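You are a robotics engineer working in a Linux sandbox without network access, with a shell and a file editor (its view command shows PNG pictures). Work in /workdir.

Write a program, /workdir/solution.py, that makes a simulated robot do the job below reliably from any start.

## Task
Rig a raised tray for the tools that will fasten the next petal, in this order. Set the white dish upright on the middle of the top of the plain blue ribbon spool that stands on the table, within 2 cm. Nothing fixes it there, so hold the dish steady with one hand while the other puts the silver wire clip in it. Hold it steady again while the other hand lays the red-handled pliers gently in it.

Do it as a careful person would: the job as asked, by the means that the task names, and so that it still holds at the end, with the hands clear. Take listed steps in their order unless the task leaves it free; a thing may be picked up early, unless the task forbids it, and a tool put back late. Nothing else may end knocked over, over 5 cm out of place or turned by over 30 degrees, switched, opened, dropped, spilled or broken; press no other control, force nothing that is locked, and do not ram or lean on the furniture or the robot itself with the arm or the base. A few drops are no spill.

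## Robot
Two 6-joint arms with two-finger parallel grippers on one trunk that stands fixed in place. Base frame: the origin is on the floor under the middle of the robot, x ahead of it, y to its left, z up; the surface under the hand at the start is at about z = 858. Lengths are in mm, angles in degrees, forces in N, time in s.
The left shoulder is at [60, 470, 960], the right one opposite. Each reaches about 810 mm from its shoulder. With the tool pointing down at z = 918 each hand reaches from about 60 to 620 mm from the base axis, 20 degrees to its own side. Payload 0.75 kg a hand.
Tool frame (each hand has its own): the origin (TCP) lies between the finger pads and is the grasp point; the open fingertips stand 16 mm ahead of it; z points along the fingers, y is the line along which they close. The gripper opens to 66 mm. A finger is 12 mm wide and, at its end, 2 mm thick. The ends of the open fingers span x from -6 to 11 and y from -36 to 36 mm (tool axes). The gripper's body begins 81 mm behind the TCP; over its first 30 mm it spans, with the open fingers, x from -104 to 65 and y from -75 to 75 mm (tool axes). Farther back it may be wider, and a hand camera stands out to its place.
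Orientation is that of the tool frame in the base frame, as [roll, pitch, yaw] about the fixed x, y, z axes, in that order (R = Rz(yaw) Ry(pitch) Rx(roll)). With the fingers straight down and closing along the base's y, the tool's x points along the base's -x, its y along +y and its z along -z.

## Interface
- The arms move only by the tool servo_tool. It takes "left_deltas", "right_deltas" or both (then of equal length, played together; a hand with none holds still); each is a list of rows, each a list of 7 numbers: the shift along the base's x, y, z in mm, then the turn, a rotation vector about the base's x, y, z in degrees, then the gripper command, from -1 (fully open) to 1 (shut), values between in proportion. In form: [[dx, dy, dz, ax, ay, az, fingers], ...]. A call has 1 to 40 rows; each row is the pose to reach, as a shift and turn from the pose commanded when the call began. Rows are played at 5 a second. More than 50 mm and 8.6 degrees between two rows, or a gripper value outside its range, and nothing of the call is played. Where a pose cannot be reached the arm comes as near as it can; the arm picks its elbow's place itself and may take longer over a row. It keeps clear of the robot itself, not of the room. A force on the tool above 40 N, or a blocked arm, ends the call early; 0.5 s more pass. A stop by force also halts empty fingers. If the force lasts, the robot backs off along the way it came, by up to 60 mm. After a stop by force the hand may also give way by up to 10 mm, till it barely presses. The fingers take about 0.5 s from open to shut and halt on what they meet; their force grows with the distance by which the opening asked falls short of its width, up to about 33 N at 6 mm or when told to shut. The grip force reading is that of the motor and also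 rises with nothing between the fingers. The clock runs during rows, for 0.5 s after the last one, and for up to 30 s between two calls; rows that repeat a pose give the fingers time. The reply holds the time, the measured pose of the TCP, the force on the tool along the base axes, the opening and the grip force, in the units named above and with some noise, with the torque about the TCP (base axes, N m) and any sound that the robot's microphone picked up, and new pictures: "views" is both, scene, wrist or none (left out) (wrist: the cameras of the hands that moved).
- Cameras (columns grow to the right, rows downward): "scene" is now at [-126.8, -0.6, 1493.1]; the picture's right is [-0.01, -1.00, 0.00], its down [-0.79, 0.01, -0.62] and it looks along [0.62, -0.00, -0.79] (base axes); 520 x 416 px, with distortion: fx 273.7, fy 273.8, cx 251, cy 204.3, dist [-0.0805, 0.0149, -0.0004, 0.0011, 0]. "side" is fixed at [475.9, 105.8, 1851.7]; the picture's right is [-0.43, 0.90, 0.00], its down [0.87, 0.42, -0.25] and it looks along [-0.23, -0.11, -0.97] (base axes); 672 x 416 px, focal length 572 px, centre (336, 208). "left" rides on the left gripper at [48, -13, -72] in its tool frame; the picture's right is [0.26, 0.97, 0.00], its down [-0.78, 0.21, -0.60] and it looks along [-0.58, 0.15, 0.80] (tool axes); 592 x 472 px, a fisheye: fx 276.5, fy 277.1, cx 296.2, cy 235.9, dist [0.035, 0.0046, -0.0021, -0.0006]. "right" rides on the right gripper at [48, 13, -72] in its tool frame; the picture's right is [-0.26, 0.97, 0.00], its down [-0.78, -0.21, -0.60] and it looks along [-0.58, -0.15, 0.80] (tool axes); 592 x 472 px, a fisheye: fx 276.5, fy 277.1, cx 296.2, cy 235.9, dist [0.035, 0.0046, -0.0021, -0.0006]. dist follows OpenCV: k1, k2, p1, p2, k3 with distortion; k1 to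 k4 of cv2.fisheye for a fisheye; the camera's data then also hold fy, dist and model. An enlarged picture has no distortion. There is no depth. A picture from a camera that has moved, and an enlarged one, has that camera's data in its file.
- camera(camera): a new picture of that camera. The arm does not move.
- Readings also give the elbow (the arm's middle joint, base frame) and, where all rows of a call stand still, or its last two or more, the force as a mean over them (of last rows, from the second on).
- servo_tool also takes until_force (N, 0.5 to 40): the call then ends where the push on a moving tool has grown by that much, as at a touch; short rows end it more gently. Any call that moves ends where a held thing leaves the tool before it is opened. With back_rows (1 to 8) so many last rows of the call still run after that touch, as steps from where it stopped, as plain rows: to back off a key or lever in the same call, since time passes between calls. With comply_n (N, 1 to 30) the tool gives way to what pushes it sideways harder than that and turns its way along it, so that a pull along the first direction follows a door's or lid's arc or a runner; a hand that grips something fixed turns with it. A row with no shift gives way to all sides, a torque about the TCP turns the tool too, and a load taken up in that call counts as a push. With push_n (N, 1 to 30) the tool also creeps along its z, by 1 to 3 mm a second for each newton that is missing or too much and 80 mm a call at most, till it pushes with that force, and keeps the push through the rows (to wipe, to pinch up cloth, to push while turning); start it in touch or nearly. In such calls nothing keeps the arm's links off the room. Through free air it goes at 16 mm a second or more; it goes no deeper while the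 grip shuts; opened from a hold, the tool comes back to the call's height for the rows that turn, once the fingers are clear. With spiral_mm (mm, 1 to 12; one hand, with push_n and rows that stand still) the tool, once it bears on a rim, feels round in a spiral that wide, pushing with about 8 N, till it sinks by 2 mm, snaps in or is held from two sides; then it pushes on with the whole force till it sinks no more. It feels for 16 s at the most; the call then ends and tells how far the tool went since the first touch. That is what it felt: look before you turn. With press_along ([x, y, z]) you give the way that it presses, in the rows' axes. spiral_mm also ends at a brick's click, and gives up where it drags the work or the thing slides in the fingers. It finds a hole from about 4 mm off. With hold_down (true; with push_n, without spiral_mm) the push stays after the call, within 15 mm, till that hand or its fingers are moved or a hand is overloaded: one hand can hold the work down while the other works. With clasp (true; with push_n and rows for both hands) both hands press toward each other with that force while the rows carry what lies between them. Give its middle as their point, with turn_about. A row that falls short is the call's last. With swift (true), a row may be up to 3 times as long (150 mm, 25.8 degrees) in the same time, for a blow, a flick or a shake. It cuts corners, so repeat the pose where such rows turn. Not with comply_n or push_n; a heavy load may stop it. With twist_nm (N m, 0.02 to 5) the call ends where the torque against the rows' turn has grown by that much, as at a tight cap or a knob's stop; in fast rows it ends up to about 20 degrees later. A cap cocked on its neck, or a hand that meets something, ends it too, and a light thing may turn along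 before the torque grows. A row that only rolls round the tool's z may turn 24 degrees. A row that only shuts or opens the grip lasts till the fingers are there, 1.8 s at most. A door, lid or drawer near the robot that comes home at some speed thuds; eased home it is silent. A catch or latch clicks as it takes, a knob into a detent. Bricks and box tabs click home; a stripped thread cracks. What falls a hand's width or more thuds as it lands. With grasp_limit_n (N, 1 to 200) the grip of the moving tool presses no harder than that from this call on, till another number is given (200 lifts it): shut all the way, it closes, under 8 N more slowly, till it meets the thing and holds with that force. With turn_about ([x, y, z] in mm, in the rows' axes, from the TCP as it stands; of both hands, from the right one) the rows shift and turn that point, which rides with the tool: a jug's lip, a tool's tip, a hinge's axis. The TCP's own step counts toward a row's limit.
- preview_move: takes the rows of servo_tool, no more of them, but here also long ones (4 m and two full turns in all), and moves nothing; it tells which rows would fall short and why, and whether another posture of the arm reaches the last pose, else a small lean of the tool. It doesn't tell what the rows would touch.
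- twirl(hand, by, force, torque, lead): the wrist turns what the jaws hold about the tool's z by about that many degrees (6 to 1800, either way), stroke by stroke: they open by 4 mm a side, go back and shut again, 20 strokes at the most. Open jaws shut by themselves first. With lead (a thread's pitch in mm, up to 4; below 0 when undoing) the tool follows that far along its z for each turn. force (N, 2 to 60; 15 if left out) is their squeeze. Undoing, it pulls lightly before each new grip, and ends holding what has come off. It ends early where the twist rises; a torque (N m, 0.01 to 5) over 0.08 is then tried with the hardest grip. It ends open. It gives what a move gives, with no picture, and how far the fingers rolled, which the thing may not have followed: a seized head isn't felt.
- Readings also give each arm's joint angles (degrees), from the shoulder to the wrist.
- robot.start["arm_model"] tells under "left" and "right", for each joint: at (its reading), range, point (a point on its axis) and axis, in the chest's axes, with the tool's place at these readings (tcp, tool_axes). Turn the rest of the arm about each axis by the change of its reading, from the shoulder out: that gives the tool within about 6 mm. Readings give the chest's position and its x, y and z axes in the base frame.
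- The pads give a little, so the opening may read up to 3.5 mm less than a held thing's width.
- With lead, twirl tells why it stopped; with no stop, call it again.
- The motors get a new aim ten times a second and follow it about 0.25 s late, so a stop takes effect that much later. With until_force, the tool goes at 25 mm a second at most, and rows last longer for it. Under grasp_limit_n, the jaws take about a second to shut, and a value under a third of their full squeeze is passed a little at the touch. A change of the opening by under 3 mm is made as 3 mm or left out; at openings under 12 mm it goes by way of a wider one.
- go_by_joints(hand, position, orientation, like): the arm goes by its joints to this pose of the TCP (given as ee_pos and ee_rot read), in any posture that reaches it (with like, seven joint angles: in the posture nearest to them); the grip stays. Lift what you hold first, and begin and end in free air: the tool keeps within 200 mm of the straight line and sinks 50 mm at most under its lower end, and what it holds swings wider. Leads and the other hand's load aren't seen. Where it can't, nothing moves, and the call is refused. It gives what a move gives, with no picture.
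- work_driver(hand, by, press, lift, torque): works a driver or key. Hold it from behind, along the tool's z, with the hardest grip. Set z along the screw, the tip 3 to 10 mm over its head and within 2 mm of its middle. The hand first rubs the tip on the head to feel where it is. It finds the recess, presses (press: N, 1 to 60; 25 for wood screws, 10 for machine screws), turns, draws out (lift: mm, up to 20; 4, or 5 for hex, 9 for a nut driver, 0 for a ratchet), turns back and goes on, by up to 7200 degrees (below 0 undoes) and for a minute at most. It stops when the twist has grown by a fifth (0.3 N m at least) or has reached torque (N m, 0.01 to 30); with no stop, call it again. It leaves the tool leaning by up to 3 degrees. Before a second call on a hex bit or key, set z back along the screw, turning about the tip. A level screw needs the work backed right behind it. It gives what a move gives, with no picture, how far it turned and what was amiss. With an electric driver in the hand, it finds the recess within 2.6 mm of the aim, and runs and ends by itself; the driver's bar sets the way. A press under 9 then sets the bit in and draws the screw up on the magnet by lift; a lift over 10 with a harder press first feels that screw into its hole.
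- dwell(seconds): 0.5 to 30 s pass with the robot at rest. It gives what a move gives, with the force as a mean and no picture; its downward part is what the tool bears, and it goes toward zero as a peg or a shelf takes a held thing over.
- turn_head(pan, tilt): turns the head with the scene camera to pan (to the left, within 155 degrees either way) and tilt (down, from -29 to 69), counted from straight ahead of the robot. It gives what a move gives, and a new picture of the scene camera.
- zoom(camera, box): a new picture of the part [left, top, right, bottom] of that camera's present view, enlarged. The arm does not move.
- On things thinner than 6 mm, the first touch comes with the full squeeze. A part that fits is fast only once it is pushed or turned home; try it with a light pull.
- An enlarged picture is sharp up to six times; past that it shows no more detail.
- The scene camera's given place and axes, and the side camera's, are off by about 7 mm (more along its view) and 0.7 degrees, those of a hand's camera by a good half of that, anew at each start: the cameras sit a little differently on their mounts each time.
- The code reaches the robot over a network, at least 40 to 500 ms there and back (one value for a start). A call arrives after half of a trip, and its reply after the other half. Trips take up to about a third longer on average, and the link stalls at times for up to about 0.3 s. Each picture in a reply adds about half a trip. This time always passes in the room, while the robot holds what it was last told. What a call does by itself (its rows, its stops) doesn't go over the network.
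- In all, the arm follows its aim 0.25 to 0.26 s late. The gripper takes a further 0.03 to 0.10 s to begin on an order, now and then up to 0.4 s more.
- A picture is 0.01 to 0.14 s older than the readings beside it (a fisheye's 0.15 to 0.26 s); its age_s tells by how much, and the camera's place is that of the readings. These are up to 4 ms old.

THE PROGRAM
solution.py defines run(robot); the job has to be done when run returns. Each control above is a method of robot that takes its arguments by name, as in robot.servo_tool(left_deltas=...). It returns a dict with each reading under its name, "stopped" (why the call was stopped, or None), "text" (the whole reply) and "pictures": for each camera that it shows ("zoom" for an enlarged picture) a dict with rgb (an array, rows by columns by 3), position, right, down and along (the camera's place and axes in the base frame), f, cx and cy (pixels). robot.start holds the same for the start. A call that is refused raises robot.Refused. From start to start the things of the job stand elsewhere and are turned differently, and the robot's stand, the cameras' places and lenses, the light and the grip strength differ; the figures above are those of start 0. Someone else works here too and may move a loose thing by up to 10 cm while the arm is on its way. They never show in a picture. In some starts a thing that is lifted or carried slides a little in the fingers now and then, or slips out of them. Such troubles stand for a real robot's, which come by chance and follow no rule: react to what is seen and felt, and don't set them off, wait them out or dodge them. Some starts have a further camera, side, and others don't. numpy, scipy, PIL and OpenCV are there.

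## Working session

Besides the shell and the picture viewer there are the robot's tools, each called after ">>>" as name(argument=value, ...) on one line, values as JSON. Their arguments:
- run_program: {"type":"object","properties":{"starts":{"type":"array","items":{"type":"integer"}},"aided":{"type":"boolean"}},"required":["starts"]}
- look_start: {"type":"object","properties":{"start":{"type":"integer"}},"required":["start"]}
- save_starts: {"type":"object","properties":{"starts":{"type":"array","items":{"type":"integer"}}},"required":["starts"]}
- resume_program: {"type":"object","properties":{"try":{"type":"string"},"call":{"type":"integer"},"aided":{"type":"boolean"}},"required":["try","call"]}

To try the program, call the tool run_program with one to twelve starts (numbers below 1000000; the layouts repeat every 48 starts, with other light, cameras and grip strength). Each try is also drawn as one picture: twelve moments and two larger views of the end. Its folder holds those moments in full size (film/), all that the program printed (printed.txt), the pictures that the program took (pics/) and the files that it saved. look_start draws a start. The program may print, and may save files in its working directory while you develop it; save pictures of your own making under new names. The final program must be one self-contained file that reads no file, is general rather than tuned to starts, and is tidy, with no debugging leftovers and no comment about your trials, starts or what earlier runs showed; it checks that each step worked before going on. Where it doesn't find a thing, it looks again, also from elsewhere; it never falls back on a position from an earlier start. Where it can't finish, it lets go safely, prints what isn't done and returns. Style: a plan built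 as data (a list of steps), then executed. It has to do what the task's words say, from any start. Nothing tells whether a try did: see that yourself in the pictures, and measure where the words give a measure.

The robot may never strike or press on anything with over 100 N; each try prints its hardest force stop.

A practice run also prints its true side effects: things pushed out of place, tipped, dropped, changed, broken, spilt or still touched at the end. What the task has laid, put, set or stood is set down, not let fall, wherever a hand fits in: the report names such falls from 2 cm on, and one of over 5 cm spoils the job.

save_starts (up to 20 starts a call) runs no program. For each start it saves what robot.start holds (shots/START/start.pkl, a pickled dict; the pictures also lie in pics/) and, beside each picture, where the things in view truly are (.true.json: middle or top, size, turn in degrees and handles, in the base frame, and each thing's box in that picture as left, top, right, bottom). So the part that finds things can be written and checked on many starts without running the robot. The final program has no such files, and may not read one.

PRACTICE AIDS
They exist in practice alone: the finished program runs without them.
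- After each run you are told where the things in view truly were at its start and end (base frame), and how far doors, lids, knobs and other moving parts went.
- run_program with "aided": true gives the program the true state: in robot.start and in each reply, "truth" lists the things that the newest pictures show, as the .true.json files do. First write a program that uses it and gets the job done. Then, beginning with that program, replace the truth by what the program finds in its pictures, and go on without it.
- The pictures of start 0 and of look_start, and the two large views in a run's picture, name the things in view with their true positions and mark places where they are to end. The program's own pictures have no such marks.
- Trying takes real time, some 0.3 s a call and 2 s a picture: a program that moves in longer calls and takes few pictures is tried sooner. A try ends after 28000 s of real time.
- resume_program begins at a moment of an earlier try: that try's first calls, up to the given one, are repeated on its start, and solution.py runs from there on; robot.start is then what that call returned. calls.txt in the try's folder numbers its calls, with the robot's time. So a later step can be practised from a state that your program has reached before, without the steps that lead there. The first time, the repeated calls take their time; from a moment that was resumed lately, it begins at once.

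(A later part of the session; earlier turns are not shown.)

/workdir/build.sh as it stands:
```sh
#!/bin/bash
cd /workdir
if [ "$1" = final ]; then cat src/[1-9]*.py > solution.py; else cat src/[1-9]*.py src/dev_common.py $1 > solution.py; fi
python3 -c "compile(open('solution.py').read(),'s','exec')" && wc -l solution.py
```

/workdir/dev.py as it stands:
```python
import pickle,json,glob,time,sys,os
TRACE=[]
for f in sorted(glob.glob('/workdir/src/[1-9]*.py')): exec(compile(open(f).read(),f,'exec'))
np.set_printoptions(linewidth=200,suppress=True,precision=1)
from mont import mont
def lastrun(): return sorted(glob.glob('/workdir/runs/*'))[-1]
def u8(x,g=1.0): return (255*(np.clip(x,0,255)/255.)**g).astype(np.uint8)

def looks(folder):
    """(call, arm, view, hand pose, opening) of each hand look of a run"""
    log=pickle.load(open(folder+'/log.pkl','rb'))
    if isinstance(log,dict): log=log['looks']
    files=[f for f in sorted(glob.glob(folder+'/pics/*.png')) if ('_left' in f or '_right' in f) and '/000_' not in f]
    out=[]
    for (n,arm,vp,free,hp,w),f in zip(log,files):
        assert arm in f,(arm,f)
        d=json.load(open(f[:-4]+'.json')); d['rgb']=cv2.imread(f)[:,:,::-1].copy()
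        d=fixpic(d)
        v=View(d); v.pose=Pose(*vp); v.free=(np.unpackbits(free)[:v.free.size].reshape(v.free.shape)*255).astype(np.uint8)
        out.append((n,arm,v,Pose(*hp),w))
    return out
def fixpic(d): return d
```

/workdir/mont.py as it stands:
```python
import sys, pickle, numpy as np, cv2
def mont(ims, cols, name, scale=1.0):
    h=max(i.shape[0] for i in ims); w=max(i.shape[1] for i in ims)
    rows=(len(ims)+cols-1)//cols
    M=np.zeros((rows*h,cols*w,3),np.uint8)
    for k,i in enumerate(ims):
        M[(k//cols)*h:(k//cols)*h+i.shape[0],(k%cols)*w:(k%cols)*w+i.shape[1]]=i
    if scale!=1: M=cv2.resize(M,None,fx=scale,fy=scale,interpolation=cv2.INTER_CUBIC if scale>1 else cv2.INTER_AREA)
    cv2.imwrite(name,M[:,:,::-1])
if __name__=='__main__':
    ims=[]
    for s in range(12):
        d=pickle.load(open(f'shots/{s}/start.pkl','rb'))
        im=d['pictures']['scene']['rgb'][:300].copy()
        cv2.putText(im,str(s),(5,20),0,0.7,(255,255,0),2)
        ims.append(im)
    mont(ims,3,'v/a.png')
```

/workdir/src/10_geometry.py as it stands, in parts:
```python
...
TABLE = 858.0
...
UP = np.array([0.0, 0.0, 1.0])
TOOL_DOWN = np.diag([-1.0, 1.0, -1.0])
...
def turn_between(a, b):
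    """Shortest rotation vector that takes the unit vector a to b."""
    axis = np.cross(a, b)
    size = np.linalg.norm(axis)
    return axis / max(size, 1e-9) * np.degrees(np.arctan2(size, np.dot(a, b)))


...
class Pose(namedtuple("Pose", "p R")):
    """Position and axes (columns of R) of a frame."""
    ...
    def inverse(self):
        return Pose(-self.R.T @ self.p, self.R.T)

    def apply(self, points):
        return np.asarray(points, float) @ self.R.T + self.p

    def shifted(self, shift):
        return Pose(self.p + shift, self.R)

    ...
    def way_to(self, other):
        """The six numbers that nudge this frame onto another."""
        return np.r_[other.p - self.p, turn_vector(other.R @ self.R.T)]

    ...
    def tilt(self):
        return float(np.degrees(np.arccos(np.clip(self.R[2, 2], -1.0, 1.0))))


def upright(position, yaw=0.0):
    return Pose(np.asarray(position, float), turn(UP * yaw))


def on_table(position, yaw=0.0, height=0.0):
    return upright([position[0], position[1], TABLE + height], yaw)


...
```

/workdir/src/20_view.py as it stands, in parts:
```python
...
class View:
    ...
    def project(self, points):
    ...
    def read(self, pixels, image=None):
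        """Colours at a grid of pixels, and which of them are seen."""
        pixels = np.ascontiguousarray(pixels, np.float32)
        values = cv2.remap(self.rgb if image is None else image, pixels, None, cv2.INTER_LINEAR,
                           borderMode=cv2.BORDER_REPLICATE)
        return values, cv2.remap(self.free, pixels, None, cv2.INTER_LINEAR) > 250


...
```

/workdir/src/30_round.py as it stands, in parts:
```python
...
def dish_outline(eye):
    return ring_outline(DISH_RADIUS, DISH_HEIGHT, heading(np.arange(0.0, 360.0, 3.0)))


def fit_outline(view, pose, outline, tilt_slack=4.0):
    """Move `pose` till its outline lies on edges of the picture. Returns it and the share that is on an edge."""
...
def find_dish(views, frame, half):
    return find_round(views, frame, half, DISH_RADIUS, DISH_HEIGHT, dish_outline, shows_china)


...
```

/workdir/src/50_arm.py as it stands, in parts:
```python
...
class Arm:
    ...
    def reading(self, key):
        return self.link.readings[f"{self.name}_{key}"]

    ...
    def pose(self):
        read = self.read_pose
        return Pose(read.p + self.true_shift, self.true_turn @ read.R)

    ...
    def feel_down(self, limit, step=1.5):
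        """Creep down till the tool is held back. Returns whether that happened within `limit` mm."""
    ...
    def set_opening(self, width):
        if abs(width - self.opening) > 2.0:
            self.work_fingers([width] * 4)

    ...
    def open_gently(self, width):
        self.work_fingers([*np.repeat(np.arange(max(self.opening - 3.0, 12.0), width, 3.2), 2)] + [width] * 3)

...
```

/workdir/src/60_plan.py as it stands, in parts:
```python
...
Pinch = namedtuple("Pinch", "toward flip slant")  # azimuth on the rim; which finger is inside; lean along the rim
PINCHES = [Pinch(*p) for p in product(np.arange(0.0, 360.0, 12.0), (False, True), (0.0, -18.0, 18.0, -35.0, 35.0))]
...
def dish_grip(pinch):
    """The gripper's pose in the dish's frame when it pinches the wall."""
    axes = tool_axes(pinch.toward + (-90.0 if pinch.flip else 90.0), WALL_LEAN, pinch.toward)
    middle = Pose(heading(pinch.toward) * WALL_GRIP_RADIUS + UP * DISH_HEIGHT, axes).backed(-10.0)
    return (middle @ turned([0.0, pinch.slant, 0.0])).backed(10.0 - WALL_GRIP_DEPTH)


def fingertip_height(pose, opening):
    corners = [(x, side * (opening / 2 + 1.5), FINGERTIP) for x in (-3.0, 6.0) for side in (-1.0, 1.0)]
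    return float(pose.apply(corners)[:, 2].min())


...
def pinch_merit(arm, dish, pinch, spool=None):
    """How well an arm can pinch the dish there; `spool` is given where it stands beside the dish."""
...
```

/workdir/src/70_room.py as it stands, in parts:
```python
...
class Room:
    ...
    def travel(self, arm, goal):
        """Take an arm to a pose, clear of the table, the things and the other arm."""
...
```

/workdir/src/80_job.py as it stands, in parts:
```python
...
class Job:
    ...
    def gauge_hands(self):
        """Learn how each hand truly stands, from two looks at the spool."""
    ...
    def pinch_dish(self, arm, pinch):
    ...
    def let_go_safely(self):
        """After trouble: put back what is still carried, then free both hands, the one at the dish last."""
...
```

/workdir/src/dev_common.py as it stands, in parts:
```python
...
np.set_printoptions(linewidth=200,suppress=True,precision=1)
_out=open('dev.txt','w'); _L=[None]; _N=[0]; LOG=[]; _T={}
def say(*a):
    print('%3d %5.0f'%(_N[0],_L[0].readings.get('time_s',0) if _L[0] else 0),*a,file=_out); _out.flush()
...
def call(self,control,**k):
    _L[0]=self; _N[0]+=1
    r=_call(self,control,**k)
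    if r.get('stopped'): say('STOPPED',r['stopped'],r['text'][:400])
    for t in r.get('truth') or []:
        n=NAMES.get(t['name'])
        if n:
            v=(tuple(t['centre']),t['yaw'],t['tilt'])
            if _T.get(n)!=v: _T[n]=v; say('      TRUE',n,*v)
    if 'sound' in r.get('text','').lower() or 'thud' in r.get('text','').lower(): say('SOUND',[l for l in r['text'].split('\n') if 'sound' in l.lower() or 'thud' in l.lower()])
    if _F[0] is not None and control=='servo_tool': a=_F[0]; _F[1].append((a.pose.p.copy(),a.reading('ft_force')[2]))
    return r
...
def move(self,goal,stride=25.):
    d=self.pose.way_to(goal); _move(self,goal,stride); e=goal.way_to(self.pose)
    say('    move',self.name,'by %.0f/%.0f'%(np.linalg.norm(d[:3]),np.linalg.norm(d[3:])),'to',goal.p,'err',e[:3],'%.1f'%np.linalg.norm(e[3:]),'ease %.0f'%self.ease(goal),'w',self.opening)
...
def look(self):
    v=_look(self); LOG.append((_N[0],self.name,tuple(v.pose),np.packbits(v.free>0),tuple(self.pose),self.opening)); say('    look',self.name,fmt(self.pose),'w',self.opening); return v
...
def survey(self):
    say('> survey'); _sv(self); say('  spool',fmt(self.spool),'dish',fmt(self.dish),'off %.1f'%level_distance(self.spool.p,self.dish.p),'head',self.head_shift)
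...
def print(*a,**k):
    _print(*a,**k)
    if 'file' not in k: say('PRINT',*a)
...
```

View /workdir/v/a.png

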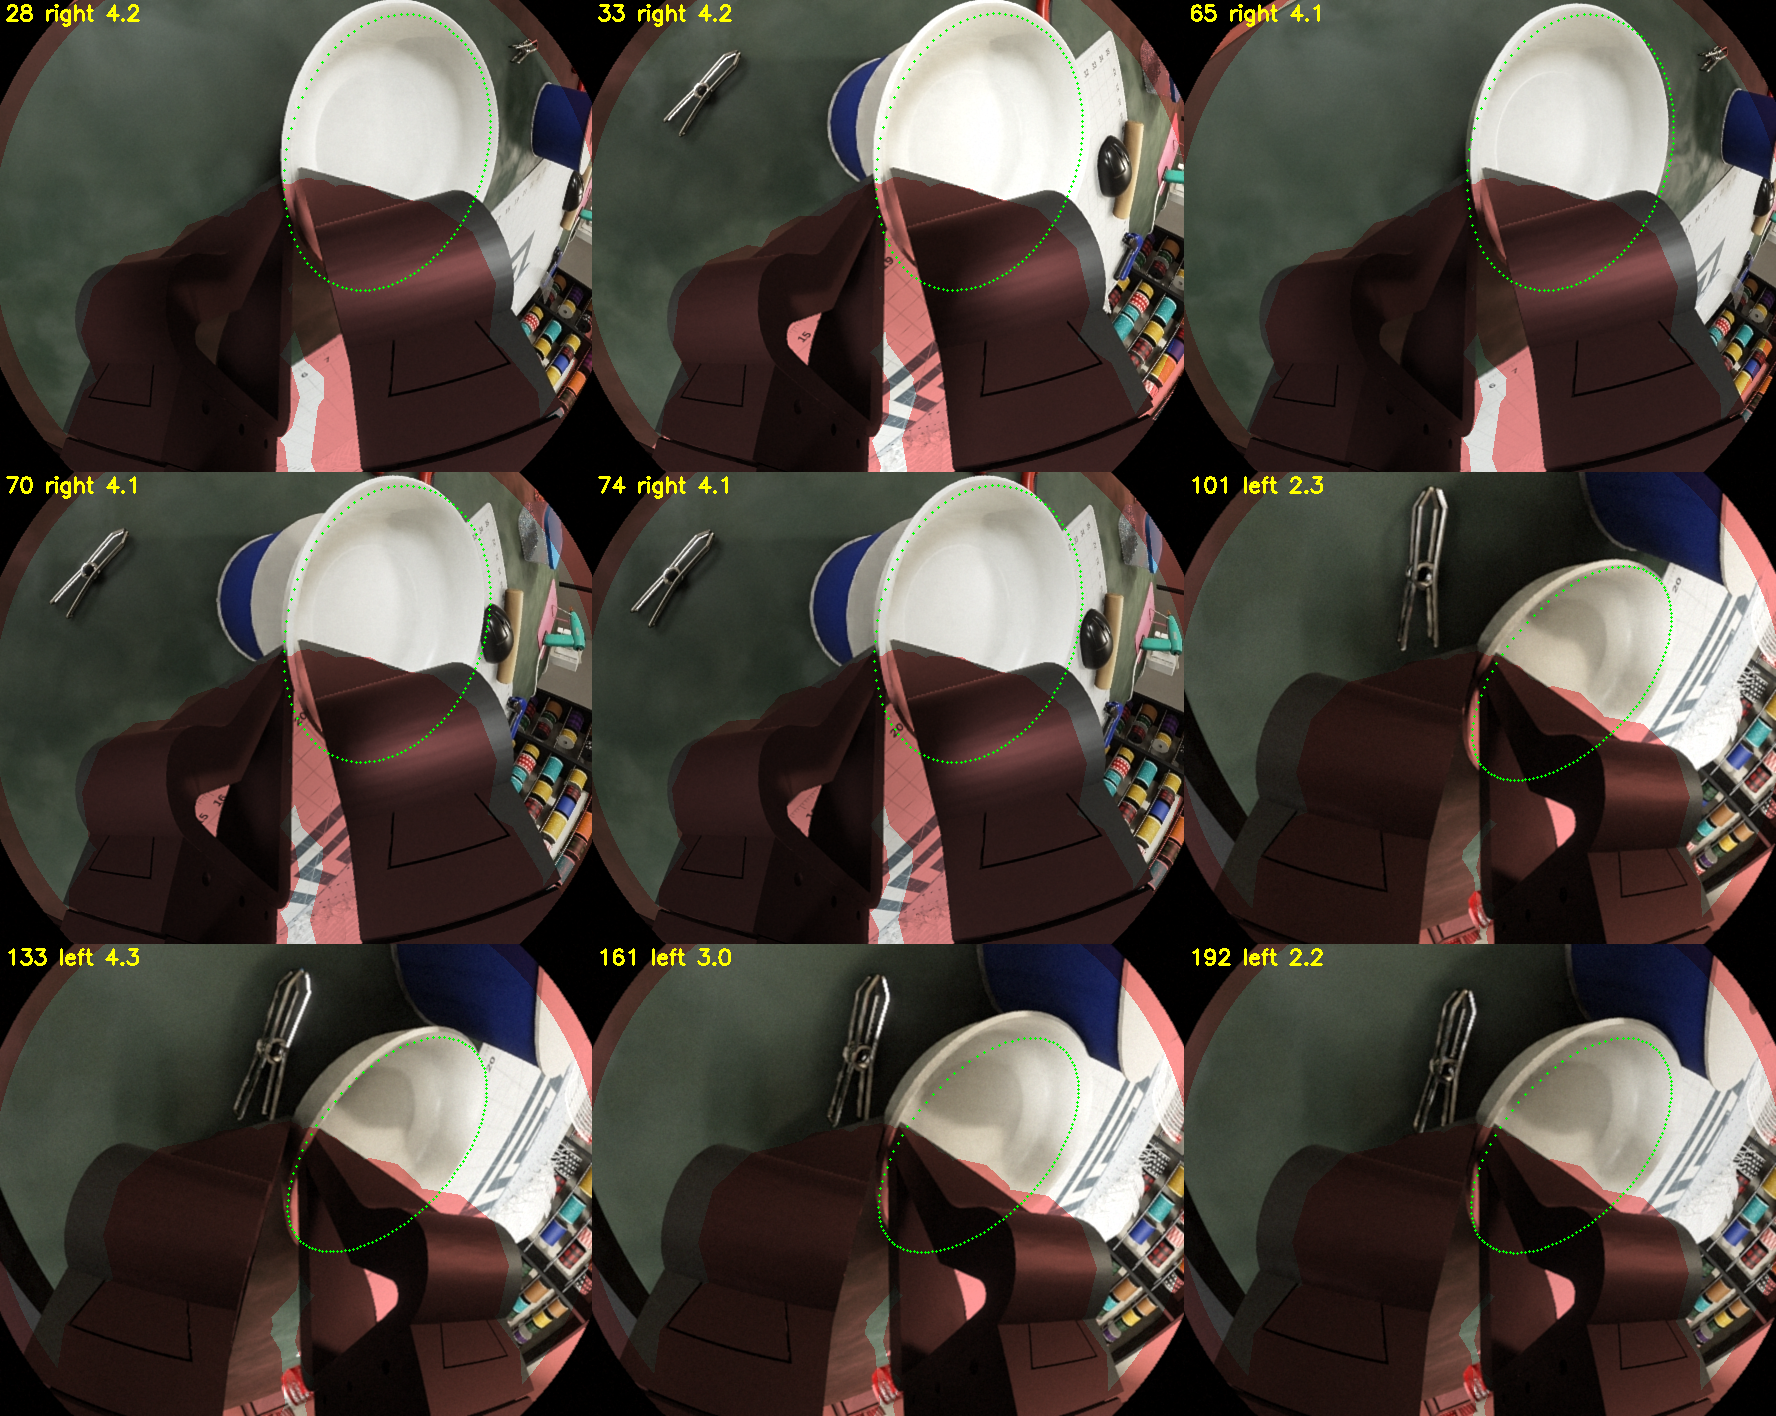

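```bash
cd /workdir && grep -n "push_n\|until_force\|comply" *.py | cut -c1-220; ls runs/*/; sed -n 1,60p exp3.py | cut -c1-200
```

```text
runs/004_start0/:
calls.txt
film
film.png
pics
printed.txt
solution.py

runs/005_start0/:
calls.txt
film
film.png
log.pkl
pics
printed.txt
solution.py

runs/005_start2/:
calls.txt
film
film.png
log.pkl
pics
printed.txt
solution.py

runs/005_start5/:
calls.txt
film
film.png
log.pkl
pics
printed.txt
solution.py

runs/006_start0/:
calls.txt
film
film.png
log.pkl
pics
printed.txt
solution.py

runs/007_start0/:
calls.txt
dev.txt
film
film.png
pics
printed.txt
solution.py

runs/008_start0/:
calls.txt
dev.txt
film
film.png
log.pkl
pics
printed.txt
solution.py

runs/008_start14/:
calls.txt
dev.txt
film
film.png
log.pkl
pics
printed.txt
solution.py

runs/009_start0/:
calls.txt
dev.txt
film
film.png
log.pkl
pics
printed.txt
solution.py

runs/010_start0/:
calls.txt
dev.txt
film
film.png
log.pkl
pics
printed.txt
solution.py

runs/010_start22/:
calls.txt
dev.txt
film
film.png
log.pkl
pics
printed.txt
solution.py

runs/011_start0/:
calls.txt
dev.txt
film
film.png
log.pkl
pics
printed.txt
solution.py

runs/011_start22/:
calls.txt
dev.txt
film
film.png
log.pkl
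pics
printed.txt
solution.py
def run(robot):
    L=Link(robot); left,right=Arm(L,'left'),Arm(L,'right')
    S=upright(tr(L,'spool')['centre'][:2]+[858])
    right.move(Pose(np.array([250,-430,1100.]),TOOL_DOWN))
    a=left
    sv=View(L.call('turn_head',pan=0,tilt=50)['pictures']['scene'])
    def zoom(p,half=35):
        u=sv.project(p); return L.call('zoom',camera='scene',box=[int(u[0]-half),int(u[1]-half*.8),int(u[0]+half),int(u[1]+half*.8)])['pictures']['zoom']
    def mv(g,stride=25,n=2):
        a.move(g,stride); e=[a.pose.way_to(g)[:3]]
        for i in range(n): a.settle(g,0.7,1); e.append(a.pose.way_to(g)[:3])
        say('   err',*e)
    def pic(tag):
        r=L.call('camera',camera='left')['pictures']['left']; LOG.append((tag,r,tuple(a.pose),tuple(a.read_pose),a.opening,L.readings.get('truth')))
    phi=azimuth(a.shoulder-S.p)
    R=tool_axes(phi+180,30,phi)
    mv(Pose(S.p+UP*68+R[:,0]*0,R).backed(100))
    seen=find_spool([a.look()],S,60,[30,30,30,6,6,0]); a.correct(seen,S); say('corr',a.true_shift,turn_vector(a.true_turn))
    mv(Pose(np.array([330,250,1020.]),TOOL_DOWN))
    for name,off,lean in (('clip',0,0),('pliers',12,0),('pliers',26,0),('pliers',0,20),('pliers',12,20)):
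        t=tr(L,name); yaw=t['yaw']; c=np.array(t['centre'],float)
        if name=='pliers':
            zoom(c); t=tr(L,name); yaw=t['yaw']; piv=np.array(truth(L,'pliers handle')['pivot']); say(t,truth(L,'pliers handle'))
            hc=np.array(truth(L,'pliers handle')['centre']); 
            yaw=yaw; c=piv-heading(yaw)*off
        c[2]=858
        R=tool_axes(yaw,lean,yaw)
        g=Pose(c+UP*2-R[:,2]*16-R[:,0]*2,R)
        a.set_opening(45)
        mv(g.shifted(UP*70)); pic((name,'70'))
        mv(g.shifted(UP*30),10); pic((name,'30'))
        mv(g.shifted(UP*12),6,0); TRACE.clear()
        hit=a.feel(-UP,25); say(name,off,lean,'touch',hit,a.pose.p-g.p,TRACE); pic((name,'touch'))
        t0=a.pose
        a.move(t0.shifted(UP*1.0),5); say('  up1',a.pose.p-t0.p,a.reading('ft_force'))
        a.set_opening(0,1.6,grasp_limit_n=200); pic((name,'closed'))
        say('  closed',a.opening,a.reading('gripper_force'),tr(L,name),tr(L,'handle' if name=='pliers' else 'jaw'))
        mv(t0.shifted(UP*60),10,0); pic((name,'lifted')); LOG.append(('z',zoom(a.pose.p)))
        say('  lifted',a.opening,tr(L,name),tr(L,'handle' if name=='pliers' else 'jaw'))
        mv(t0.shifted(UP*10),10,0); TRACE.clear(); hit=a.feel(-UP,25); say('  down',hit,a.pose.p-t0.p,TRACE)
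        a.set_opening(45); mv(t0.shifted(UP*60),10,0); pic((name,'after'))
        say('  after',tr(L,name),tr(L,'handle' if name=='pliers' else 'jaw'))
    pickle.dump(LOG,open('log.pkl','wb'))
```

```bash
cd /workdir && grep -n "feel\|->" runs/011_start0/dev.txt | cut -c1-250 | head -70
```

```text
138: 53   126     feel right lim 9.0 drift [ 0.6 -0.2] 0.0/-3 1.9/5 2.5/6 2.9/6 4.3/6 6.1/6 6.6/5 7.1/6 7.6/7
139: 53   126     -> True
167: 80   189     feel left lim 26.0 drift [-0.7  0. ] 0.0/6 2.5/6 3.7/7 4.9/7 7.2/6 7.9/6 10.2/7 11.5/7 13.0/6 14.6/6 15.4/10 15.5/15 15.5/20 15.5/22
168: 80   189     -> True
175: 93   209     feel left lim 26.0 drift [-0.6  0.9] 0.0/6 2.1/5 3.7/7 4.8/7 7.2/6 8.8/6 10.0/6 10.6/12 10.6/14 10.6/18
176: 93   209     -> True
183:106   230     feel left lim 26.0 drift [ 1.1 -0.1] 0.0/6 0.7/7 2.2/6 3.6/7 4.8/8 6.6/7 7.7/6 8.8/9 8.8/13 8.8/19
184:106   230     -> True
215:129   285     feel left lim 26.0 drift [-0.5 -0.2] 0.0/7 1.1/7 3.7/7 4.5/6 5.9/7 7.5/6 9.0/7 9.6/11 9.6/15 9.6/19
216:129   285     -> True
223:143   307     feel left lim 26.0 drift [ 0.1 -0.6] 0.0/6 2.0/7 3.6/6 4.8/6 6.0/6 7.3/7 8.6/6 10.5/10 10.6/12 10.6/17 10.6/19
224:143   307     -> True
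231:155   325     feel left lim 26.0 drift [-0.5  0.8] 0.0/6 0.5/6 2.0/6 4.4/7 5.8/5 7.1/6 8.2/7 8.2/12 8.3/16
232:155   325     -> True
262:180   382     feel left lim 26.0 drift [-0.3 -1.5] 0.0/4 0.8/5 1.1/6 3.6/6 4.0/8 5.8/6 7.8/6 9.7/8 9.7/11 9.7/14 9.7/18
263:180   382     -> True
270:194   403     feel left lim 26.0 drift [-0.8  0.1] 0.0/6 0.9/6 2.6/6 4.1/7 5.2/7 7.1/7 8.4/7 9.6/8 10.5/13 10.5/16 10.5/19
271:194   403     -> True
278:207   423     feel left lim 26.0 drift [-1.2  1.3] 0.0/7 4.8/3 5.7/7 6.2/6 7.2/6 9.1/7 9.8/9 10.0/14 10.0/16 10.0/18
279:207   423     -> True
309:232   485     feel left lim 26.0 drift [0.2 1.1] 0.0/3 0.3/5 1.6/6 3.5/6 4.6/7 5.8/7 7.5/6 8.7/7 10.3/10 10.4/14 10.4/16
310:232   485     -> True
370:261   567     feel left lim 18.0 drift [-0.6 -0.9] 0.0/7 1.8/6 4.3/0 4.3/6 4.5/9 4.7/9
371:261   567     -> True
408:291   638     feel left lim 26.0 drift [-0.7  1.2] 0.0/6 1.6/6 2.7/5 4.7/6 6.1/5 7.8/5 8.7/6 10.6/5 11.8/6 13.6/6 13.9/7 14.1/9 14.2/13
409:291   638     -> True
468:325   714     feel left lim 26.0 drift [-0.1  0.5] 0.0/6 1.7/5 3.4/6 5.1/7 6.2/5 7.4/4 9.5/5 10.5/6 12.0/6 13.3/5 14.3/8 14.7/9 14.8/10
469:325   714     -> True
521:356   778     feel left lim 26.0 drift [0.2 0.5] 0.0/6 0.9/6 1.9/6 4.5/6 5.1/6 7.2/6 9.0/5 11.0/6 11.8/5 13.8/5 15.3/5 15.9/6 16.1/10 16.1/12
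522:356   778     -> True
571:387   840     feel left lim 26.0 drift [1.2 1.5] 0.0/4 0.8/4 1.9/6 3.8/7 5.0/5 7.6/6 8.9/5 9.7/6 11.8/5 12.3/7 13.3/7 14.3/11 14.4/14 14.4/14
572:387   840     -> True
624:418   904     feel left lim 26.0 drift [1.2 0.5] 0.0/6 1.7/6 3.4/5 4.1/5 5.3/6 6.5/6 7.8/5 9.3/5 10.6/5 11.8/6 12.8/6 14.1/6 14.3/10 14.5/13
625:418   904     -> True
677:450   970     feel left lim 26.0 drift [2.2 0.3] 0.0/6 1.5/5 1.9/6 4.2/6 5.7/5 6.9/6 9.1/6 10.4/5 10.9/6 12.3/6 13.0/7 14.3/8 14.7/8 14.9/10 15.1/13
678:450   970     -> True
727:481  1035     feel left lim 26.0 drift [1.  0.5] 0.0/7 2.5/6 3.8/7 5.4/5 6.6/6 8.0/7 9.7/5 11.0/5 12.8/6 13.9/7 15.1/7 15.4/9 15.6/11 16.0/13
728:481  1035     -> True
822:527  1163     feel left lim 26.0 drift [1.1 0.4] 0.0/7 1.0/6 2.4/6 3.7/6 4.9/6 7.3/6 8.9/7 11.0/6 12.3/6 13.4/6 14.9/6 15.1/11 15.2/15
823:527  1163     -> True
848:545  1217     feel left lim 24.0 drift [ 0.4 -0.4] 0.0/-2 0.8/-2 0.8/-1 1.0/3 1.7/4 3.5/1 3.6/2 3.9/4 4.8/5
849:545  1217     -> True
876:570  1276     feel left lim 26.0 drift [0.1 0.5] 0.0/4 1.9/5 3.3/6 4.4/6 5.7/6 6.6/6 8.1/7 9.3/5 10.4/7 10.6/9 10.8/13
877:570  1276     -> True
950:599  1350     feel left lim 18.0 drift [ 0.5 -0.9] 0.0/-3 0.1/0 0.7/5 2.8/6 3.2/5 5.0/6 7.3/7 8.0/8 8.2/9 8.5/10
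951:599  1350     -> True
```

```bash
cd /workdir && python3 - <<'EOF'
s=open('src/dev_common.py').read()
s=s.replace("LOG=[]; _T={}","LOG=[]; CALLS=[]; _T={}")
s=s.replace("    if r.get('stopped'): say(","    if control=='servo_tool': CALLS.append((_N[0],k,{a:b for a,b in r.items() if a not in ('pictures','truth','text')},dict(_T)))\n    if r.get('stopped'): say(")
s=s.replace("pickle.dump(LOG,open('log.pkl','wb'))","pickle.dump(dict(looks=LOG,calls=CALLS),open('log.pkl','wb'))")
open('src/dev_common.py','w').write(s)
EOF
cat > exp5.py <<'EOF'
def _run(robot):
    job=Job(robot); room=job.room; left,right=job.arms
    room.survey(); job.gauge_hands()
    def push(a,n,rows,**k):
        p0=a.pose; t0=job.link.readings['time_s']
        r=job.link.call('servo_tool',**{a.name+'_deltas':[[0,0,0,0,0,0,a.grip]]*rows},push_n=n,press_along=[0,0,-1],**k)
        say('PUSH',n,rows,k,'moved',p0.way_to(a.pose),'tip',fingertip_height(a.pose,a.opening)-TABLE,'f',a.reading('ft_force'),'dt %.1f'%(r['time_s']-t0),r['stopped'],[l for l in r['text'].split('\n') if not l.startswith(('left_','right_','chest','head','time'))])
        a.lag=np.zeros(6)
    a=right
    spot=Pose(np.array([330,-330,TABLE+16.]),TOOL_DOWN)
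    a.set_opening(30)
    room.travel(a,spot.shifted(UP*50))
    a.move(spot.shifted(UP*14),6); a.feel_down(26); say('tip',fingertip_height(a.pose,a.opening)-TABLE)
    for n,rows in ((1,5),(1,15),(3,10),(2,20)):
        a.move(spot.shifted(UP*35),8); a.move(spot.shifted(UP*14),6)
        push(a,n,rows)
        p0=a.pose; job.link.call('servo_tool',right_deltas=[[0,0,0,0,0,0,a.grip]]*3); say('  still',p0.way_to(a.pose),a.reading('ft_force'))
    for uf in (3,6):
        a.move(spot.shifted(UP*35),8); a.move(spot.shifted(UP*14),6)
        p0=a.pose
        r=job.link.call('servo_tool',right_deltas=[[0,0,-1.0*i,0,0,0,a.grip] for i in range(1,30)],until_force=uf); a.lag=np.zeros(6)
        say('UNTIL',uf,p0.way_to(a.pose),'tip',fingertip_height(a.pose,a.opening)-TABLE,a.reading('ft_force'))
    a.move(spot.shifted(UP*60),8)
    # pinches
    for flip,slant in ((False,0.),(True,0.),(False,18.),(False,-18.),(True,18.),(True,-18.),(False,35.),(False,-35.),(True,35.),(True,-35.)):
        cands=[p for p in PINCHES if p.flip==flip and p.slant==slant]
        p=max(cands,key=lambda p:pinch_merit(a,room.dish,p,room.spool))
        if pinch_merit(a,room.dish,p,room.spool)<-20: say('skip',flip,slant); continue
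        say('#### pinch',p)
        try:
            job.pinch_dish(a,p); a.look()
            nominal=a.pose.inverse()@room.dish
            say('  nominal miss',nominal.way_to(dish_grip(p).inverse()))
            a.move(a.pose.shifted(UP*25),8); a.look()
            a.move(a.pose.shifted(UP*-13),6)
            push(a,1,12)
            a.look()
            a.open_gently(20.); a.move(a.way_out,6.); a.way_out=None
            room.dish=on_table(find_dish([a.look()],room.dish,95.).p)
        except Trouble as t:
            say('TROUBLE',t); job.let_go_safely()
EOF
./build.sh exp5.py
```

```text
1668 solution.py
```

>>> run_program(starts=[22], aided=true)

```text
start 22: the program ran to its end; ended at 521 s after 240 calls; force stops 0; side effects: none; picture: runs/012_start22/film.png
truly, at the start (base frame, mm): sprinkle dish middle [333.0, -215.0, 875.0], turned -179.0 degrees; spare plain ribbon spool middle [424.0, 99.0, 892.0], turned -175.0 degrees; wire clip middle [318.0, 15.0, 863.0], turned 95.0 degrees; needle nose pliers middle [379.0, 301.0, 864.0], turned 97.0 degrees; wire clip jaw middle [325.0, 20.0, 863.0], turned to -0.0 degrees (shut 0.0, open 30.0); pliers handle middle [420.0, 297.0, 864.0], turned to -0.0 degrees (shut 0.0, open 17.0); left mouse button middle [647.0, 355.0, 884.0], slid to -0.0 (shut 0.0, open 1.0); right mouse button middle [644.0, 383.0, 884.0], slid to -0.0 (shut 0.0, open 1.0)
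truly, at the end (base frame, mm): sprinkle dish middle [313.0, -225.0, 875.0], turned -154.0 degrees; spare plain ribbon spool middle [424.0, 99.0, 892.0], turned -175.0 degrees; wire clip middle [318.0, 15.0, 863.0], turned 95.0 degrees; needle nose pliers middle [379.0, 301.0, 864.0], turned 97.0 degrees; wire clip jaw middle [325.0, 20.0, 863.0], turned to -0.0 degrees (shut 0.0, open 30.0); pliers handle middle [420.0, 297.0, 864.0], turned to -0.0 degrees (shut 0.0, open 17.0); blue tub lid middle [600.0, 625.0, 916.0], turned -82.0 degrees
truly, parts that move: wire clip jaw turns from 0 (shut) to 30 (open) degrees: -0 at the start, -0 to -0 on the way, -0 at the end; pliers handle turns from 0 (shut) to 17 (open) degrees: -0 at the start, -0 to -0 on the way, -0 at the end; left mouse button slides from 0 (shut) to 1 (open) mm: -0 at the start, -0 to -0 on the way, -0 at the end; right mouse button slides from 0 (shut) to 1 (open) mm: -0 at the start, -0 to -0 on the way, -0 at the end; scroll wheel turns from 0 (shut) to 360 (open) degrees: 0 at the start, 0 to 0 on the way, 0 at the end
```

```bash
cd /workdir && grep -v "outline\|move \|find_\|correct\|TRUE \(spool\|clip\|pliers\)" runs/012_start22/dev.txt | cut -c1-420 | sed -n 8,130p
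```

```text
 16    36     look right <[ 381.8   75.5 1008.1] y-124 t150.7> w 66.0
 30    62     feel right lim 26.0 drift [-0.2  0.5] 0.0/7 1.6/6 2.4/7 4.5/8 5.6/7 6.9/7 8.8/8 10.0/7 10.2/14 10.2/18
 30    62     -> True
 30    62 tip 4.288128415814299
 33    69 PUSH 1 5 {} moved [ 0.1  0.  -1.4  0.   0.   0. ] tip 11.158134049803834 f [0.9, 0.3, 7.3] dt 1.7 None ["right joints allow a turn about the tool's z of: [150.0, -200.0]"]
 34    70   still [-0.3 -0.1 -0.3 -0.   0.1  0. ] [0.5, 0.8, 7.4]
 37    78 PUSH 1 15 {} moved [-0.3 -0.2 -4.3  0.   0.   0. ] tip 7.9513386939268 f [1.0, 0.6, 6.9] dt 3.6 None ["right joints allow a turn about the tool's z of: [140.0, -200.0]"]
 38    79   still [-0.3 -0.2 -0.3 -0.   0.1  0. ] [0.5, 0.1, 6.9]
 41    86 PUSH 3 10 {} moved [ 0.5  0.6 -9.1  0.   0.   0. ] tip 3.869292646210056 f [3.6, 2.1, 18.4] dt 2.6 None ["right joints allow a turn about the tool's z of: [140.0, -200.0]"]
 42    88   still [ 0.   0.   0.   0.1 -0.1  0. ] [3.0, 1.5, 17.6]
 45    97 PUSH 2 20 {} moved [ 0.   0.3 -8.6 -0.1 -0.   0. ] tip 4.241238344756198 f [-0.8, -0.9, 7.1] dt 4.6 None ["right joints allow a turn about the tool's z of: [150.0, -200.0]"]
 46    98   still [0. 0. 0. 0. 0. 0.] [-0.6, -0.3, 7.6]
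 49   106 STOPPED stopped in row 12 (right hand): the force on the tool changed by as much as was asked; the commanded pose now lies on the row's line, as far along as the tool got time_s: 105.7
left_ee_pos: [248.0, 435.4, 1102.2]
left_ee_rot: [-179.4, 1.8, -179.4]
left_ft_force: [1.2, -0.1, 0.9]
left_ft_torque: [0.01, -0.03, -0.02]
left_grip_width: 66.0
left_gripper_force: 0.1
left_joint angles: [10.2, -32.3, 0.0, 111.4, 0.3, 99.1, 10.7]
left_elbow: [-47.9, 489.1, 1244.9]
right_ee_pos: [310.6, -332.6, 875.0]
right_ee_rot: [-179.7, -2.1, -178.3]
right_ft_force: [4.0, 3.8, 0.
 49   106 UNTIL 3 [ 0.4  0.  -9.9  0.1  0.  -0. ] tip 4.16898955520071 [4.0, 3.8, 0.9]
 52   114 STOPPED stopped in row 13 (right hand): the force on the tool changed by as much as was asked; the commanded pose now lies on the row's line, as far along as the tool got time_s: 114.0
left_ee_pos: [247.9, 435.4, 1102.3]
left_ee_rot: [-179.4, 1.8, -179.4]
left_ft_force: [1.2, 0.0, -0.4]
left_ft_torque: [0.03, -0.03, 0.0]
left_grip_width: 66.0
left_gripper_force: 0.1
left_joint angles: [10.2, -32.3, 0.0, 111.4, 0.3, 99.1, 10.7]
left_elbow: [-47.9, 489.1, 1244.9]
right_ee_pos: [309.8, -331.9, 875.0]
right_ee_rot: [180.0, -2.0, -178.6]
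right_ft_force: [-0.7, 0.1, 0.1]
 52   114 UNTIL 6 [  0.7   0.1 -10.2   0.2  -0.    0.1] tip 4.146648795794249 [-0.7, 0.1, 0.1]
 53   118 #### pinch Pinch(toward=np.float64(288.0), flip=False, slant=0.0)
 53   118 > pinch_dish right (288.00, False, 0.00)
 55   121     look right <[ 371.4 -285.   949.7] y-162 t153.8> w 30.0
 57   124     look right <[ 372.8 -271.8  918.9] y-162 t154.2> w 30.0
 60   133       TRUE dish (323.0, -216.0, 877.0) -166.0 4
 61   133     look right <[ 368.1 -256.2  887.1] y-162 t153.7> w 3.7
 61   133   nominal miss [ 1.3  0.9  1.5 -0.3 -0.   0.1]
 62   135       TRUE dish (324.0, -215.0, 900.0) -166.0 4
 63   135     look right <[ 368.7 -254.9  911.1] y-162 t153.6> w 3.7
 64   137       TRUE dish (322.0, -215.0, 888.0) -165.0 4
 65   140       TRUE dish (322.0, -215.0, 885.0) -165.0 4
 65   140 PUSH 1 12 {} moved [-0.1 -0.1 -3.6  0.  -0.  -0.1] tip 21.524850449827 f [3.1, 0.3, 7.3] dt 3.0 None ["right joints allow a turn about the tool's z of: [190.0, -150.0]"]
 66   140     look right <[ 367.1 -255.1  895.4] y-162 t153.5> w 3.7
 67   143       TRUE dish (323.0, -213.0, 875.0) -164.0 0
 69   147     look right <[ 374.3 -275.7  919.7] y-162 t153.9> w 18.7
 69   147 #### pinch Pinch(toward=np.float64(108.0), flip=True, slant=0.0)
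 69   147 > pinch_dish right (108.00, True, 0.00)
 74   159     look right <[ 321.6 -137.7  950.1] y-162 t154.0> w 27.7
 76   162     look right <[ 312.8 -153.4  919.6] y-162 t154.5> w 27.7
 79   171       TRUE dish (322.0, -213.0, 875.0) -165.0 2
 80   171     look right <[ 318.5 -168.3  886.7] y-162 t153.5> w 5.0
 80   171   nominal miss [-1.2 -1.7  2.1  0.5  0.  -0.2]
 81   174       TRUE dish (321.0, -215.0, 894.0) -167.0 2
 82   174     look right <[ 318.6 -169.   908.4] y-162 t153.0> w 4.5
 83   176       TRUE dish (321.0, -214.0, 883.0) -166.0 3
 84   179       TRUE dish (320.0, -214.0, 878.0) -166.0 3
 84   179 PUSH 1 12 {} moved [-0.2 -0.2 -5.  -0.   0.1 -0. ] tip 19.426507776214066 f [1.5, 3.2, 5.4] dt 3.0 None ["right joints allow a turn about the tool's z of: [130.0, -220.0]"]
 85   179     look right <[ 318.  -168.7  893.4] y-162 t153.5> w 4.4
 86   182       TRUE dish (321.0, -216.0, 875.0) -165.0 0
 88   185     look right <[ 310.1 -150.8  920.5] y-162 t153.2> w 18.4
 88   185 #### pinch Pinch(toward=np.float64(84.0), flip=False, slant=18.0)
 88   185 > pinch_dish right (84.00, False, 18.00)
 92   198     look right <[ 323.1 -146.2  948.5] y1 t148.2> w 28.4
 94   201     look right <[ 333.1 -155.8  913.8] y2 t148.5> w 28.4
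 98   211       TRUE dish (327.0, -220.0, 878.0) -158.0 4
 99   211     look right <[ 342.3 -172.1  889.8] y2 t148.7> w 2.3
 99   211   nominal miss [ 0.9  2.2 -0.5  0.   0.2  0.4]
100   213       TRUE dish (326.0, -221.0, 900.0) -159.0 5
101   213     look right <[ 342.  -172.5  911.7] y2 t148.5> w 2.3
102   215       TRUE dish (327.0, -222.0, 889.0) -159.0 4
103   218       TRUE dish (327.0, -222.0, 884.0) -159.0 4
103   218 PUSH 1 12 {} moved [ 0.4  0.2 -4.6  0.1  0.  -0.1] tip 22.118593503154443 f [1.3, 1.8, 6.4] dt 3.0 None ["right joints allow a turn about the tool's z of: [280.0, -60.0]"]
104   218     look right <[ 342.8 -173.1  895.8] y2 t148.6> w 2.3
105   221       TRUE dish (325.0, -220.0, 875.0) -159.0 0
107   224     look right <[ 330.3 -152.7  921.6] y2 t148.5> w 18.3
107   224 #### pinch Pinch(toward=np.float64(324.0), flip=False, slant=-18.0)
107   224 > pinch_dish right (324.00, False, -18.00)
113   240     look right <[ 389.3 -282.   946.8] y-134 t148.7> w 28.3
115   243     look right <[ 389.  -263.4  917.2] y-134 t148.6> w 28.3
118   257       TRUE dish (320.0, -223.0, 875.0) -150.0 1
119   257     look right <[ 385.9 -244.8  887.3] y-134 t148.7> w 5.0
119   257   nominal miss [-0.8  1.4  1.8  0.1 -0.1 -0.1]
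120   259       TRUE dish (319.0, -223.0, 893.0) -149.0 4
121   259     look right <[ 385.4 -244.3  909.5] y-134 t148.4> w 4.5
122   262       TRUE dish (319.0, -224.0, 882.0) -149.0 5
123   265       TRUE dish (319.0, -224.0, 878.0) -149.0 5
123   265 PUSH 1 12 {} moved [-0.5 -0.2 -4.3  0.  -0.  -0.1] tip 19.23628701174664 f [2.0, 1.3, 5.0] dt 3.1 None ["right joints allow a turn about the tool's z of: [230.0, -110.0]"]
124   265     look right <[ 385.2 -244.6  894.2] y-134 t148.5> w 4.5
125   267       TRUE dish (319.0, -224.0, 875.0) -149.0 0
127   271     look right <[ 390.8 -269.1  915.2] y-135 t148.6> w 18.5
127   271 #### pinch Pinch(toward=np.float64(0.0), flip=True, slant=18.0)
127   271 > pinch_dish right (0.00, True, 18.00)
131   283     look right <[ 412.8 -234.2  947.6] y83 t148.2> w 27.5
133   286     look right <[ 408.3 -225.1  917.4] y82 t148.6> w 27.5
136   300       TRUE dish (319.0, -219.0, 876.0) -156.0 3
137   300     look right <[ 391.9 -213.6  885.8] y82 t148.6> w 4.7
137   300   nominal miss [ 0.1 -1.5  3.5 -0.2  0.4 -0. ]
138   302       TRUE dish (320.0, -218.0, 898.0) -156.0 2
139   302     look right <[ 393.  -213.2  908.9] y82 t148.4> w 4.8
140   304       TRUE dish (320.0, -217.0, 888.0) -156.0 2
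141   307       TRUE dish (320.0, -217.0, 882.0) -156.0 2
141   307 PUSH 1 12 {} moved [-0.4  0.3 -6.6  0.1  0.2  0.1] tip 17.94112292166517 f [3.3, 1.0, 5.9] dt 3.1 None ["right joints allow a turn about the tool's z of: [70.0, -280.0]"]
142   307       TRUE dish (319.0, -217.0, 881.0) -156.0 2
142   307     look right <[ 392.4 -212.2  892.1] y82 t148.5> w 4.8
143   310       TRUE dish (318.0, -218.0, 875.0) -156.0 0
145   314     look right <[ 411.2 -227.5  919.2] y82 t148.5> w 18.8
145   314 #### pinch Pinch(toward=np.float64(84.0), flip=True, slant=-18.0)
145   314 > pinch_dish right (84.00, True, -18.00)
150   327     look right <[ 332.8 -135.1  948.2] y-178 t148.7> w 27.8
152   330     look right <[ 321.5 -154.1  918.2] y-178 t149.0> w 27.8
155   339       TRUE dish (317.0, -216.0, 875.0) -158.0 0
156   339     look right <[ 332.2 -171.5  886.8] y-177 t148.2> w 5.1
156   339   nominal miss [-1.6 -1.2  1.9  0.5 -0.2 -0.5]
157   342       TRUE dish (315.0, -216.0, 892.0) -161.0 5
158   342     look right <[ 332.2 -171.6  907.8] y-177 t148.1> w 4.4
```

```bash
cd /workdir && grep  "####\|TRUE dish\|nominal\|TROUBLE\|skip" runs/012_start22/dev.txt | cut -c1-120 | sed -n 43,120p; cat > an8.py <<'EOF'
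from dev import *
import re
F='runs/012_start22'
L=looks(F)
txt=open(F+'/dev.txt').read()
pins=[(int(m[1]),Pinch(float(m[2]),m[3]=='True',float(m[4]))) for m in re.finditer(r'^\s*(\d+) +\d+ > pinch_dish \w+ \(([\d.]+), (\w+), ([-\d.]+)\)',txt,re.M)]
ims=[]
for n,arm,v,hp,w in L:
    if w<8:
        p=[p for m,p in pins if m<n][-1]
        grip=dish_grip(p); exp=hp@grip.inverse()
        pose,share=fit_outline(v,exp,dish_outline,6.0)
        # in the frame of the pinch: radial, tangential, up
        fr=exp@upright([0,0,0],p.toward)
        rel=fr.inverse()@pose@upright([0,0,0],p.toward)
        wall=rel.apply([53.5,0,33])-[53.5,0,33]
        print(n,p.flip,p.slant,w,'share %.2f'%share,'centre',rel.apply([0,0,33])-[0,0,33],'wall',wall,'tilt(rad,tan)',turn_between(UP,rel.R[:,2])[:2],'true tilt %.1f'%pose.tilt)
        if len(ims)<30:
            im=u8(v.rgb).copy()
            for q in v.project(pose.apply(dish_outline(None)[::2,0])): cv2.circle(im,tuple(int(x) for x in q),1,(255,0,0),-1)
            cv2.putText(im,f'{n} {p.flip} {p.slant}',(5,20),0,0.7,(255,255,0),2)
            ims.append(im)
mont(ims[1::3],4,'v/a.png',0.8)
EOF
python3 an8.py
```

```text
160   347       TRUE dish (314.0, -217.0, 877.0) -161.0 5
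162   350       TRUE dish (314.0, -218.0, 875.0) -160.0 0
164   353 #### pinch Pinch(toward=np.float64(72.0), flip=False, slant=35.0)
173   379       TRUE dish (318.0, -223.0, 879.0) -153.0 6
174   379   nominal miss [ 1.   2.1  1.  -0.3  0.1  0.3]
175   381       TRUE dish (318.0, -223.0, 902.0) -154.0 6
177   383       TRUE dish (318.0, -224.0, 891.0) -154.0 6
178   386       TRUE dish (318.0, -224.0, 885.0) -153.0 6
180   389       TRUE dish (316.0, -223.0, 875.0) -156.0 0
182   393 #### pinch Pinch(toward=np.float64(0.0), flip=False, slant=-35.0)
193   425       TRUE dish (314.0, -225.0, 876.0) -152.0 2
194   425   nominal miss [ 0.8  1.3  1.4 -0.  -0.4 -0.1]
195   428       TRUE dish (314.0, -231.0, 891.0) -145.0 8
196   428       TRUE dish (315.0, -231.0, 891.0) -145.0 8
197   430       TRUE dish (315.0, -230.0, 880.0) -145.0 8
198   433       TRUE dish (314.0, -230.0, 877.0) -145.0 5
200   436       TRUE dish (315.0, -229.0, 875.0) -146.0 0
202   439 #### pinch Pinch(toward=np.float64(0.0), flip=True, slant=35.0)
211   466       TRUE dish (315.0, -226.0, 878.0) -150.0 6
212   466   nominal miss [-2.3 -1.4  2.8  0.3 -0.3  0.3]
213   468       TRUE dish (315.0, -226.0, 902.0) -150.0 7
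215   470       TRUE dish (316.0, -225.0, 891.0) -150.0 7
216   473       TRUE dish (316.0, -225.0, 884.0) -150.0 7
218   476       TRUE dish (315.0, -225.0, 875.0) -150.0 0
220   480 #### pinch Pinch(toward=np.float64(72.0), flip=True, slant=-35.0)
231   507       TRUE dish (317.0, -224.0, 876.0) -150.0 2
232   507   nominal miss [-2.8 -0.8  2.1  0.1 -0.6 -0.4]
233   509       TRUE dish (313.0, -224.0, 894.0) -156.0 6
235   511       TRUE dish (312.0, -225.0, 883.0) -156.0 6
236   514       TRUE dish (312.0, -224.0, 878.0) -156.0 6
238   518       TRUE dish (313.0, -225.0, 875.0) -154.0 0
61 False 0.0 3.7 share 0.47 centre [ 0.3 -9.1  3.4] wall [ 0.2 -9.   0.7] tilt(rad,tan) [2.5 2.9] true tilt 4.0
63 False 0.0 3.7 share 0.41 centre [-1.5 -8.7  3. ] wall [-1.5 -8.6  1.4] tilt(rad,tan) [2.7 1.7] true tilt 3.1
66 False 0.0 3.7 share 0.35 centre [ -7.9 -10.9  -1.2] wall [ -7.9 -10.7  -3.6] tilt(rad,tan) [5.8 2.6] true tilt 6.2
80 True 0.0 5.0 share 0.51 centre [2.5 2.1 2.4] wall [2.5 2.1 1.4] tilt(rad,tan) [-1.  1.] true tilt 1.8
82 True 0.0 4.5 share 0.53 centre [ 0.7  3.3 -1.5] wall [0.6 3.4 1.4] tilt(rad,tan) [-0.9 -3.1] true tilt 2.2
85 True 0.0 4.4 share 0.53 centre [ 0.8  3.5 -1.9] wall [0.7 3.5 1. ] tilt(rad,tan) [-1.  -3.1] true tilt 2.7
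99 False 18.0 2.3 share 0.60 centre [-1.1 -5.   1.7] wall [-1.3 -5.  -2.5] tilt(rad,tan) [0.1 4.5] true tilt 4.3
101 False 18.0 2.3 share 0.59 centre [-1.  -5.1  2. ] wall [-1.1 -5.1 -1.9] tilt(rad,tan) [0.1 4.2] true tilt 4.3
104 False 18.0 2.3 share 0.62 centre [-1.3 -4.7  1.9] wall [-1.4 -4.7 -2. ] tilt(rad,tan) [0.  4.2] true tilt 4.1
119 False -18.0 5.0 share 0.46 centre [-0.2 -5.9  0.8] wall [-0.2 -5.9 -0.3] tilt(rad,tan) [-0.   1.1] true tilt 1.1
121 False -18.0 4.5 share 0.47 centre [-1.8 -7.  -3.8] wall [-1.9 -7.   0.3] tilt(rad,tan) [ 0.5 -4.3] true tilt 4.0
124 False -18.0 4.5 share 0.47 centre [-1.5 -6.9 -3.3] wall [-1.6 -6.9  1. ] tilt(rad,tan) [ 0.4 -4.5] true tilt 4.5
137 True 18.0 4.7 share 0.52 centre [3.5 4.7 4.1] wall [3.5 4.7 1.7] tilt(rad,tan) [-1.3  2.6] true tilt 2.6
139 True 18.0 4.8 share 0.51 centre [2.9 5.2 2.4] wall [2.8 5.2 0.4] tilt(rad,tan) [-1.2  2.1] true tilt 2.3
142 True 18.0 4.8 share 0.52 centre [2.4 5.4 2.6] wall [2.4 5.3 0.5] tilt(rad,tan) [-1.2  2.3] true tilt 2.1
156 True -18.0 5.1 share 0.56 centre [3.1 3.3 1. ] wall [3.1 3.3 1.5] tilt(rad,tan) [-0.4 -0.5] true tilt 0.5
158 True -18.0 4.4 share 0.57 centre [ 1.1  5.8 -3.1] wall [0.9 5.9 1.9] tilt(rad,tan) [-2.1 -5.3] true tilt 4.6
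161 True -18.0 4.4 share 0.57 centre [ 1.1  5.7 -3. ] wall [0.9 5.8 1.9] tilt(rad,tan) [-2.2 -5.2] true tilt 4.9
174 False 35.0 3.4 share 0.62 centre [-0.7 -5.8  3. ] wall [-1.  -5.7 -2.5] tilt(rad,tan) [2.5 5.8] true tilt 6.3
176 False 35.0 3.4 share 0.62 centre [-0.5 -5.3  3.4] wall [-0.8 -5.1 -1.9] tilt(rad,tan) [2.4 5.7] true tilt 6.4
179 False 35.0 3.4 share 0.62 centre [-0.5 -5.4  3.7] wall [-0.8 -5.2 -2. ] tilt(rad,tan) [2.4 6.1] true tilt 6.4
194 False -35.0 6.9 share 0.45 centre [ 0.6 -2.9  2.4] wall [ 0.6 -2.9  0.9] tilt(rad,tan) [1.3 1.6] true tilt 2.3
196 False -35.0 5.5 share 0.07 centre [-4.9 21.9 -1.9] wall [-6.4 22.7 10.6] tilt(rad,tan) [ -8.  -13.6] true tilt 15.4
199 False -35.0 5.5 share 0.37 centre [ 2.2 -7.4 -1. ] wall [ 2.1 -7.4  2.8] tilt(rad,tan) [ 1.3 -4. ] true tilt 4.3
212 True 35.0 4.6 share 0.49 centre [4.6 3.9 6. ] wall [4.3 3.9 0.6] tilt(rad,tan) [-1.   5.8] true tilt 6.4
214 True 35.0 4.5 share 0.50 centre [4.4 4.3 6. ] wall [4.2 4.3 0.6] tilt(rad,tan) [-0.7  5.8] true tilt 6.8
217 True 35.0 4.5 share 0.50 centre [4.9 3.9 6.7] wall [4.6 3.8 1.3] tilt(rad,tan) [-0.6  5.9] true tilt 6.7
232 True -35.0 6.4 share 0.55 centre [1.1 1.4 1.2] wall [ 1.1  1.4 -0.9] tilt(rad,tan) [0.  2.3] true tilt 2.6
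234 True -35.0 5.7 share 0.30 centre [56.4 17.2  9.8] wall [56.1 17.1 15.7] tilt(rad,tan) [ 1.  -6.4] true tilt 6.0
237 True -35.0 5.6 share 0.28 centre [62.  20.3 11.8] wall [61.5 20.2 18.7] tilt(rad,tan) [ 1.  -7.4] true tilt 7.4
```

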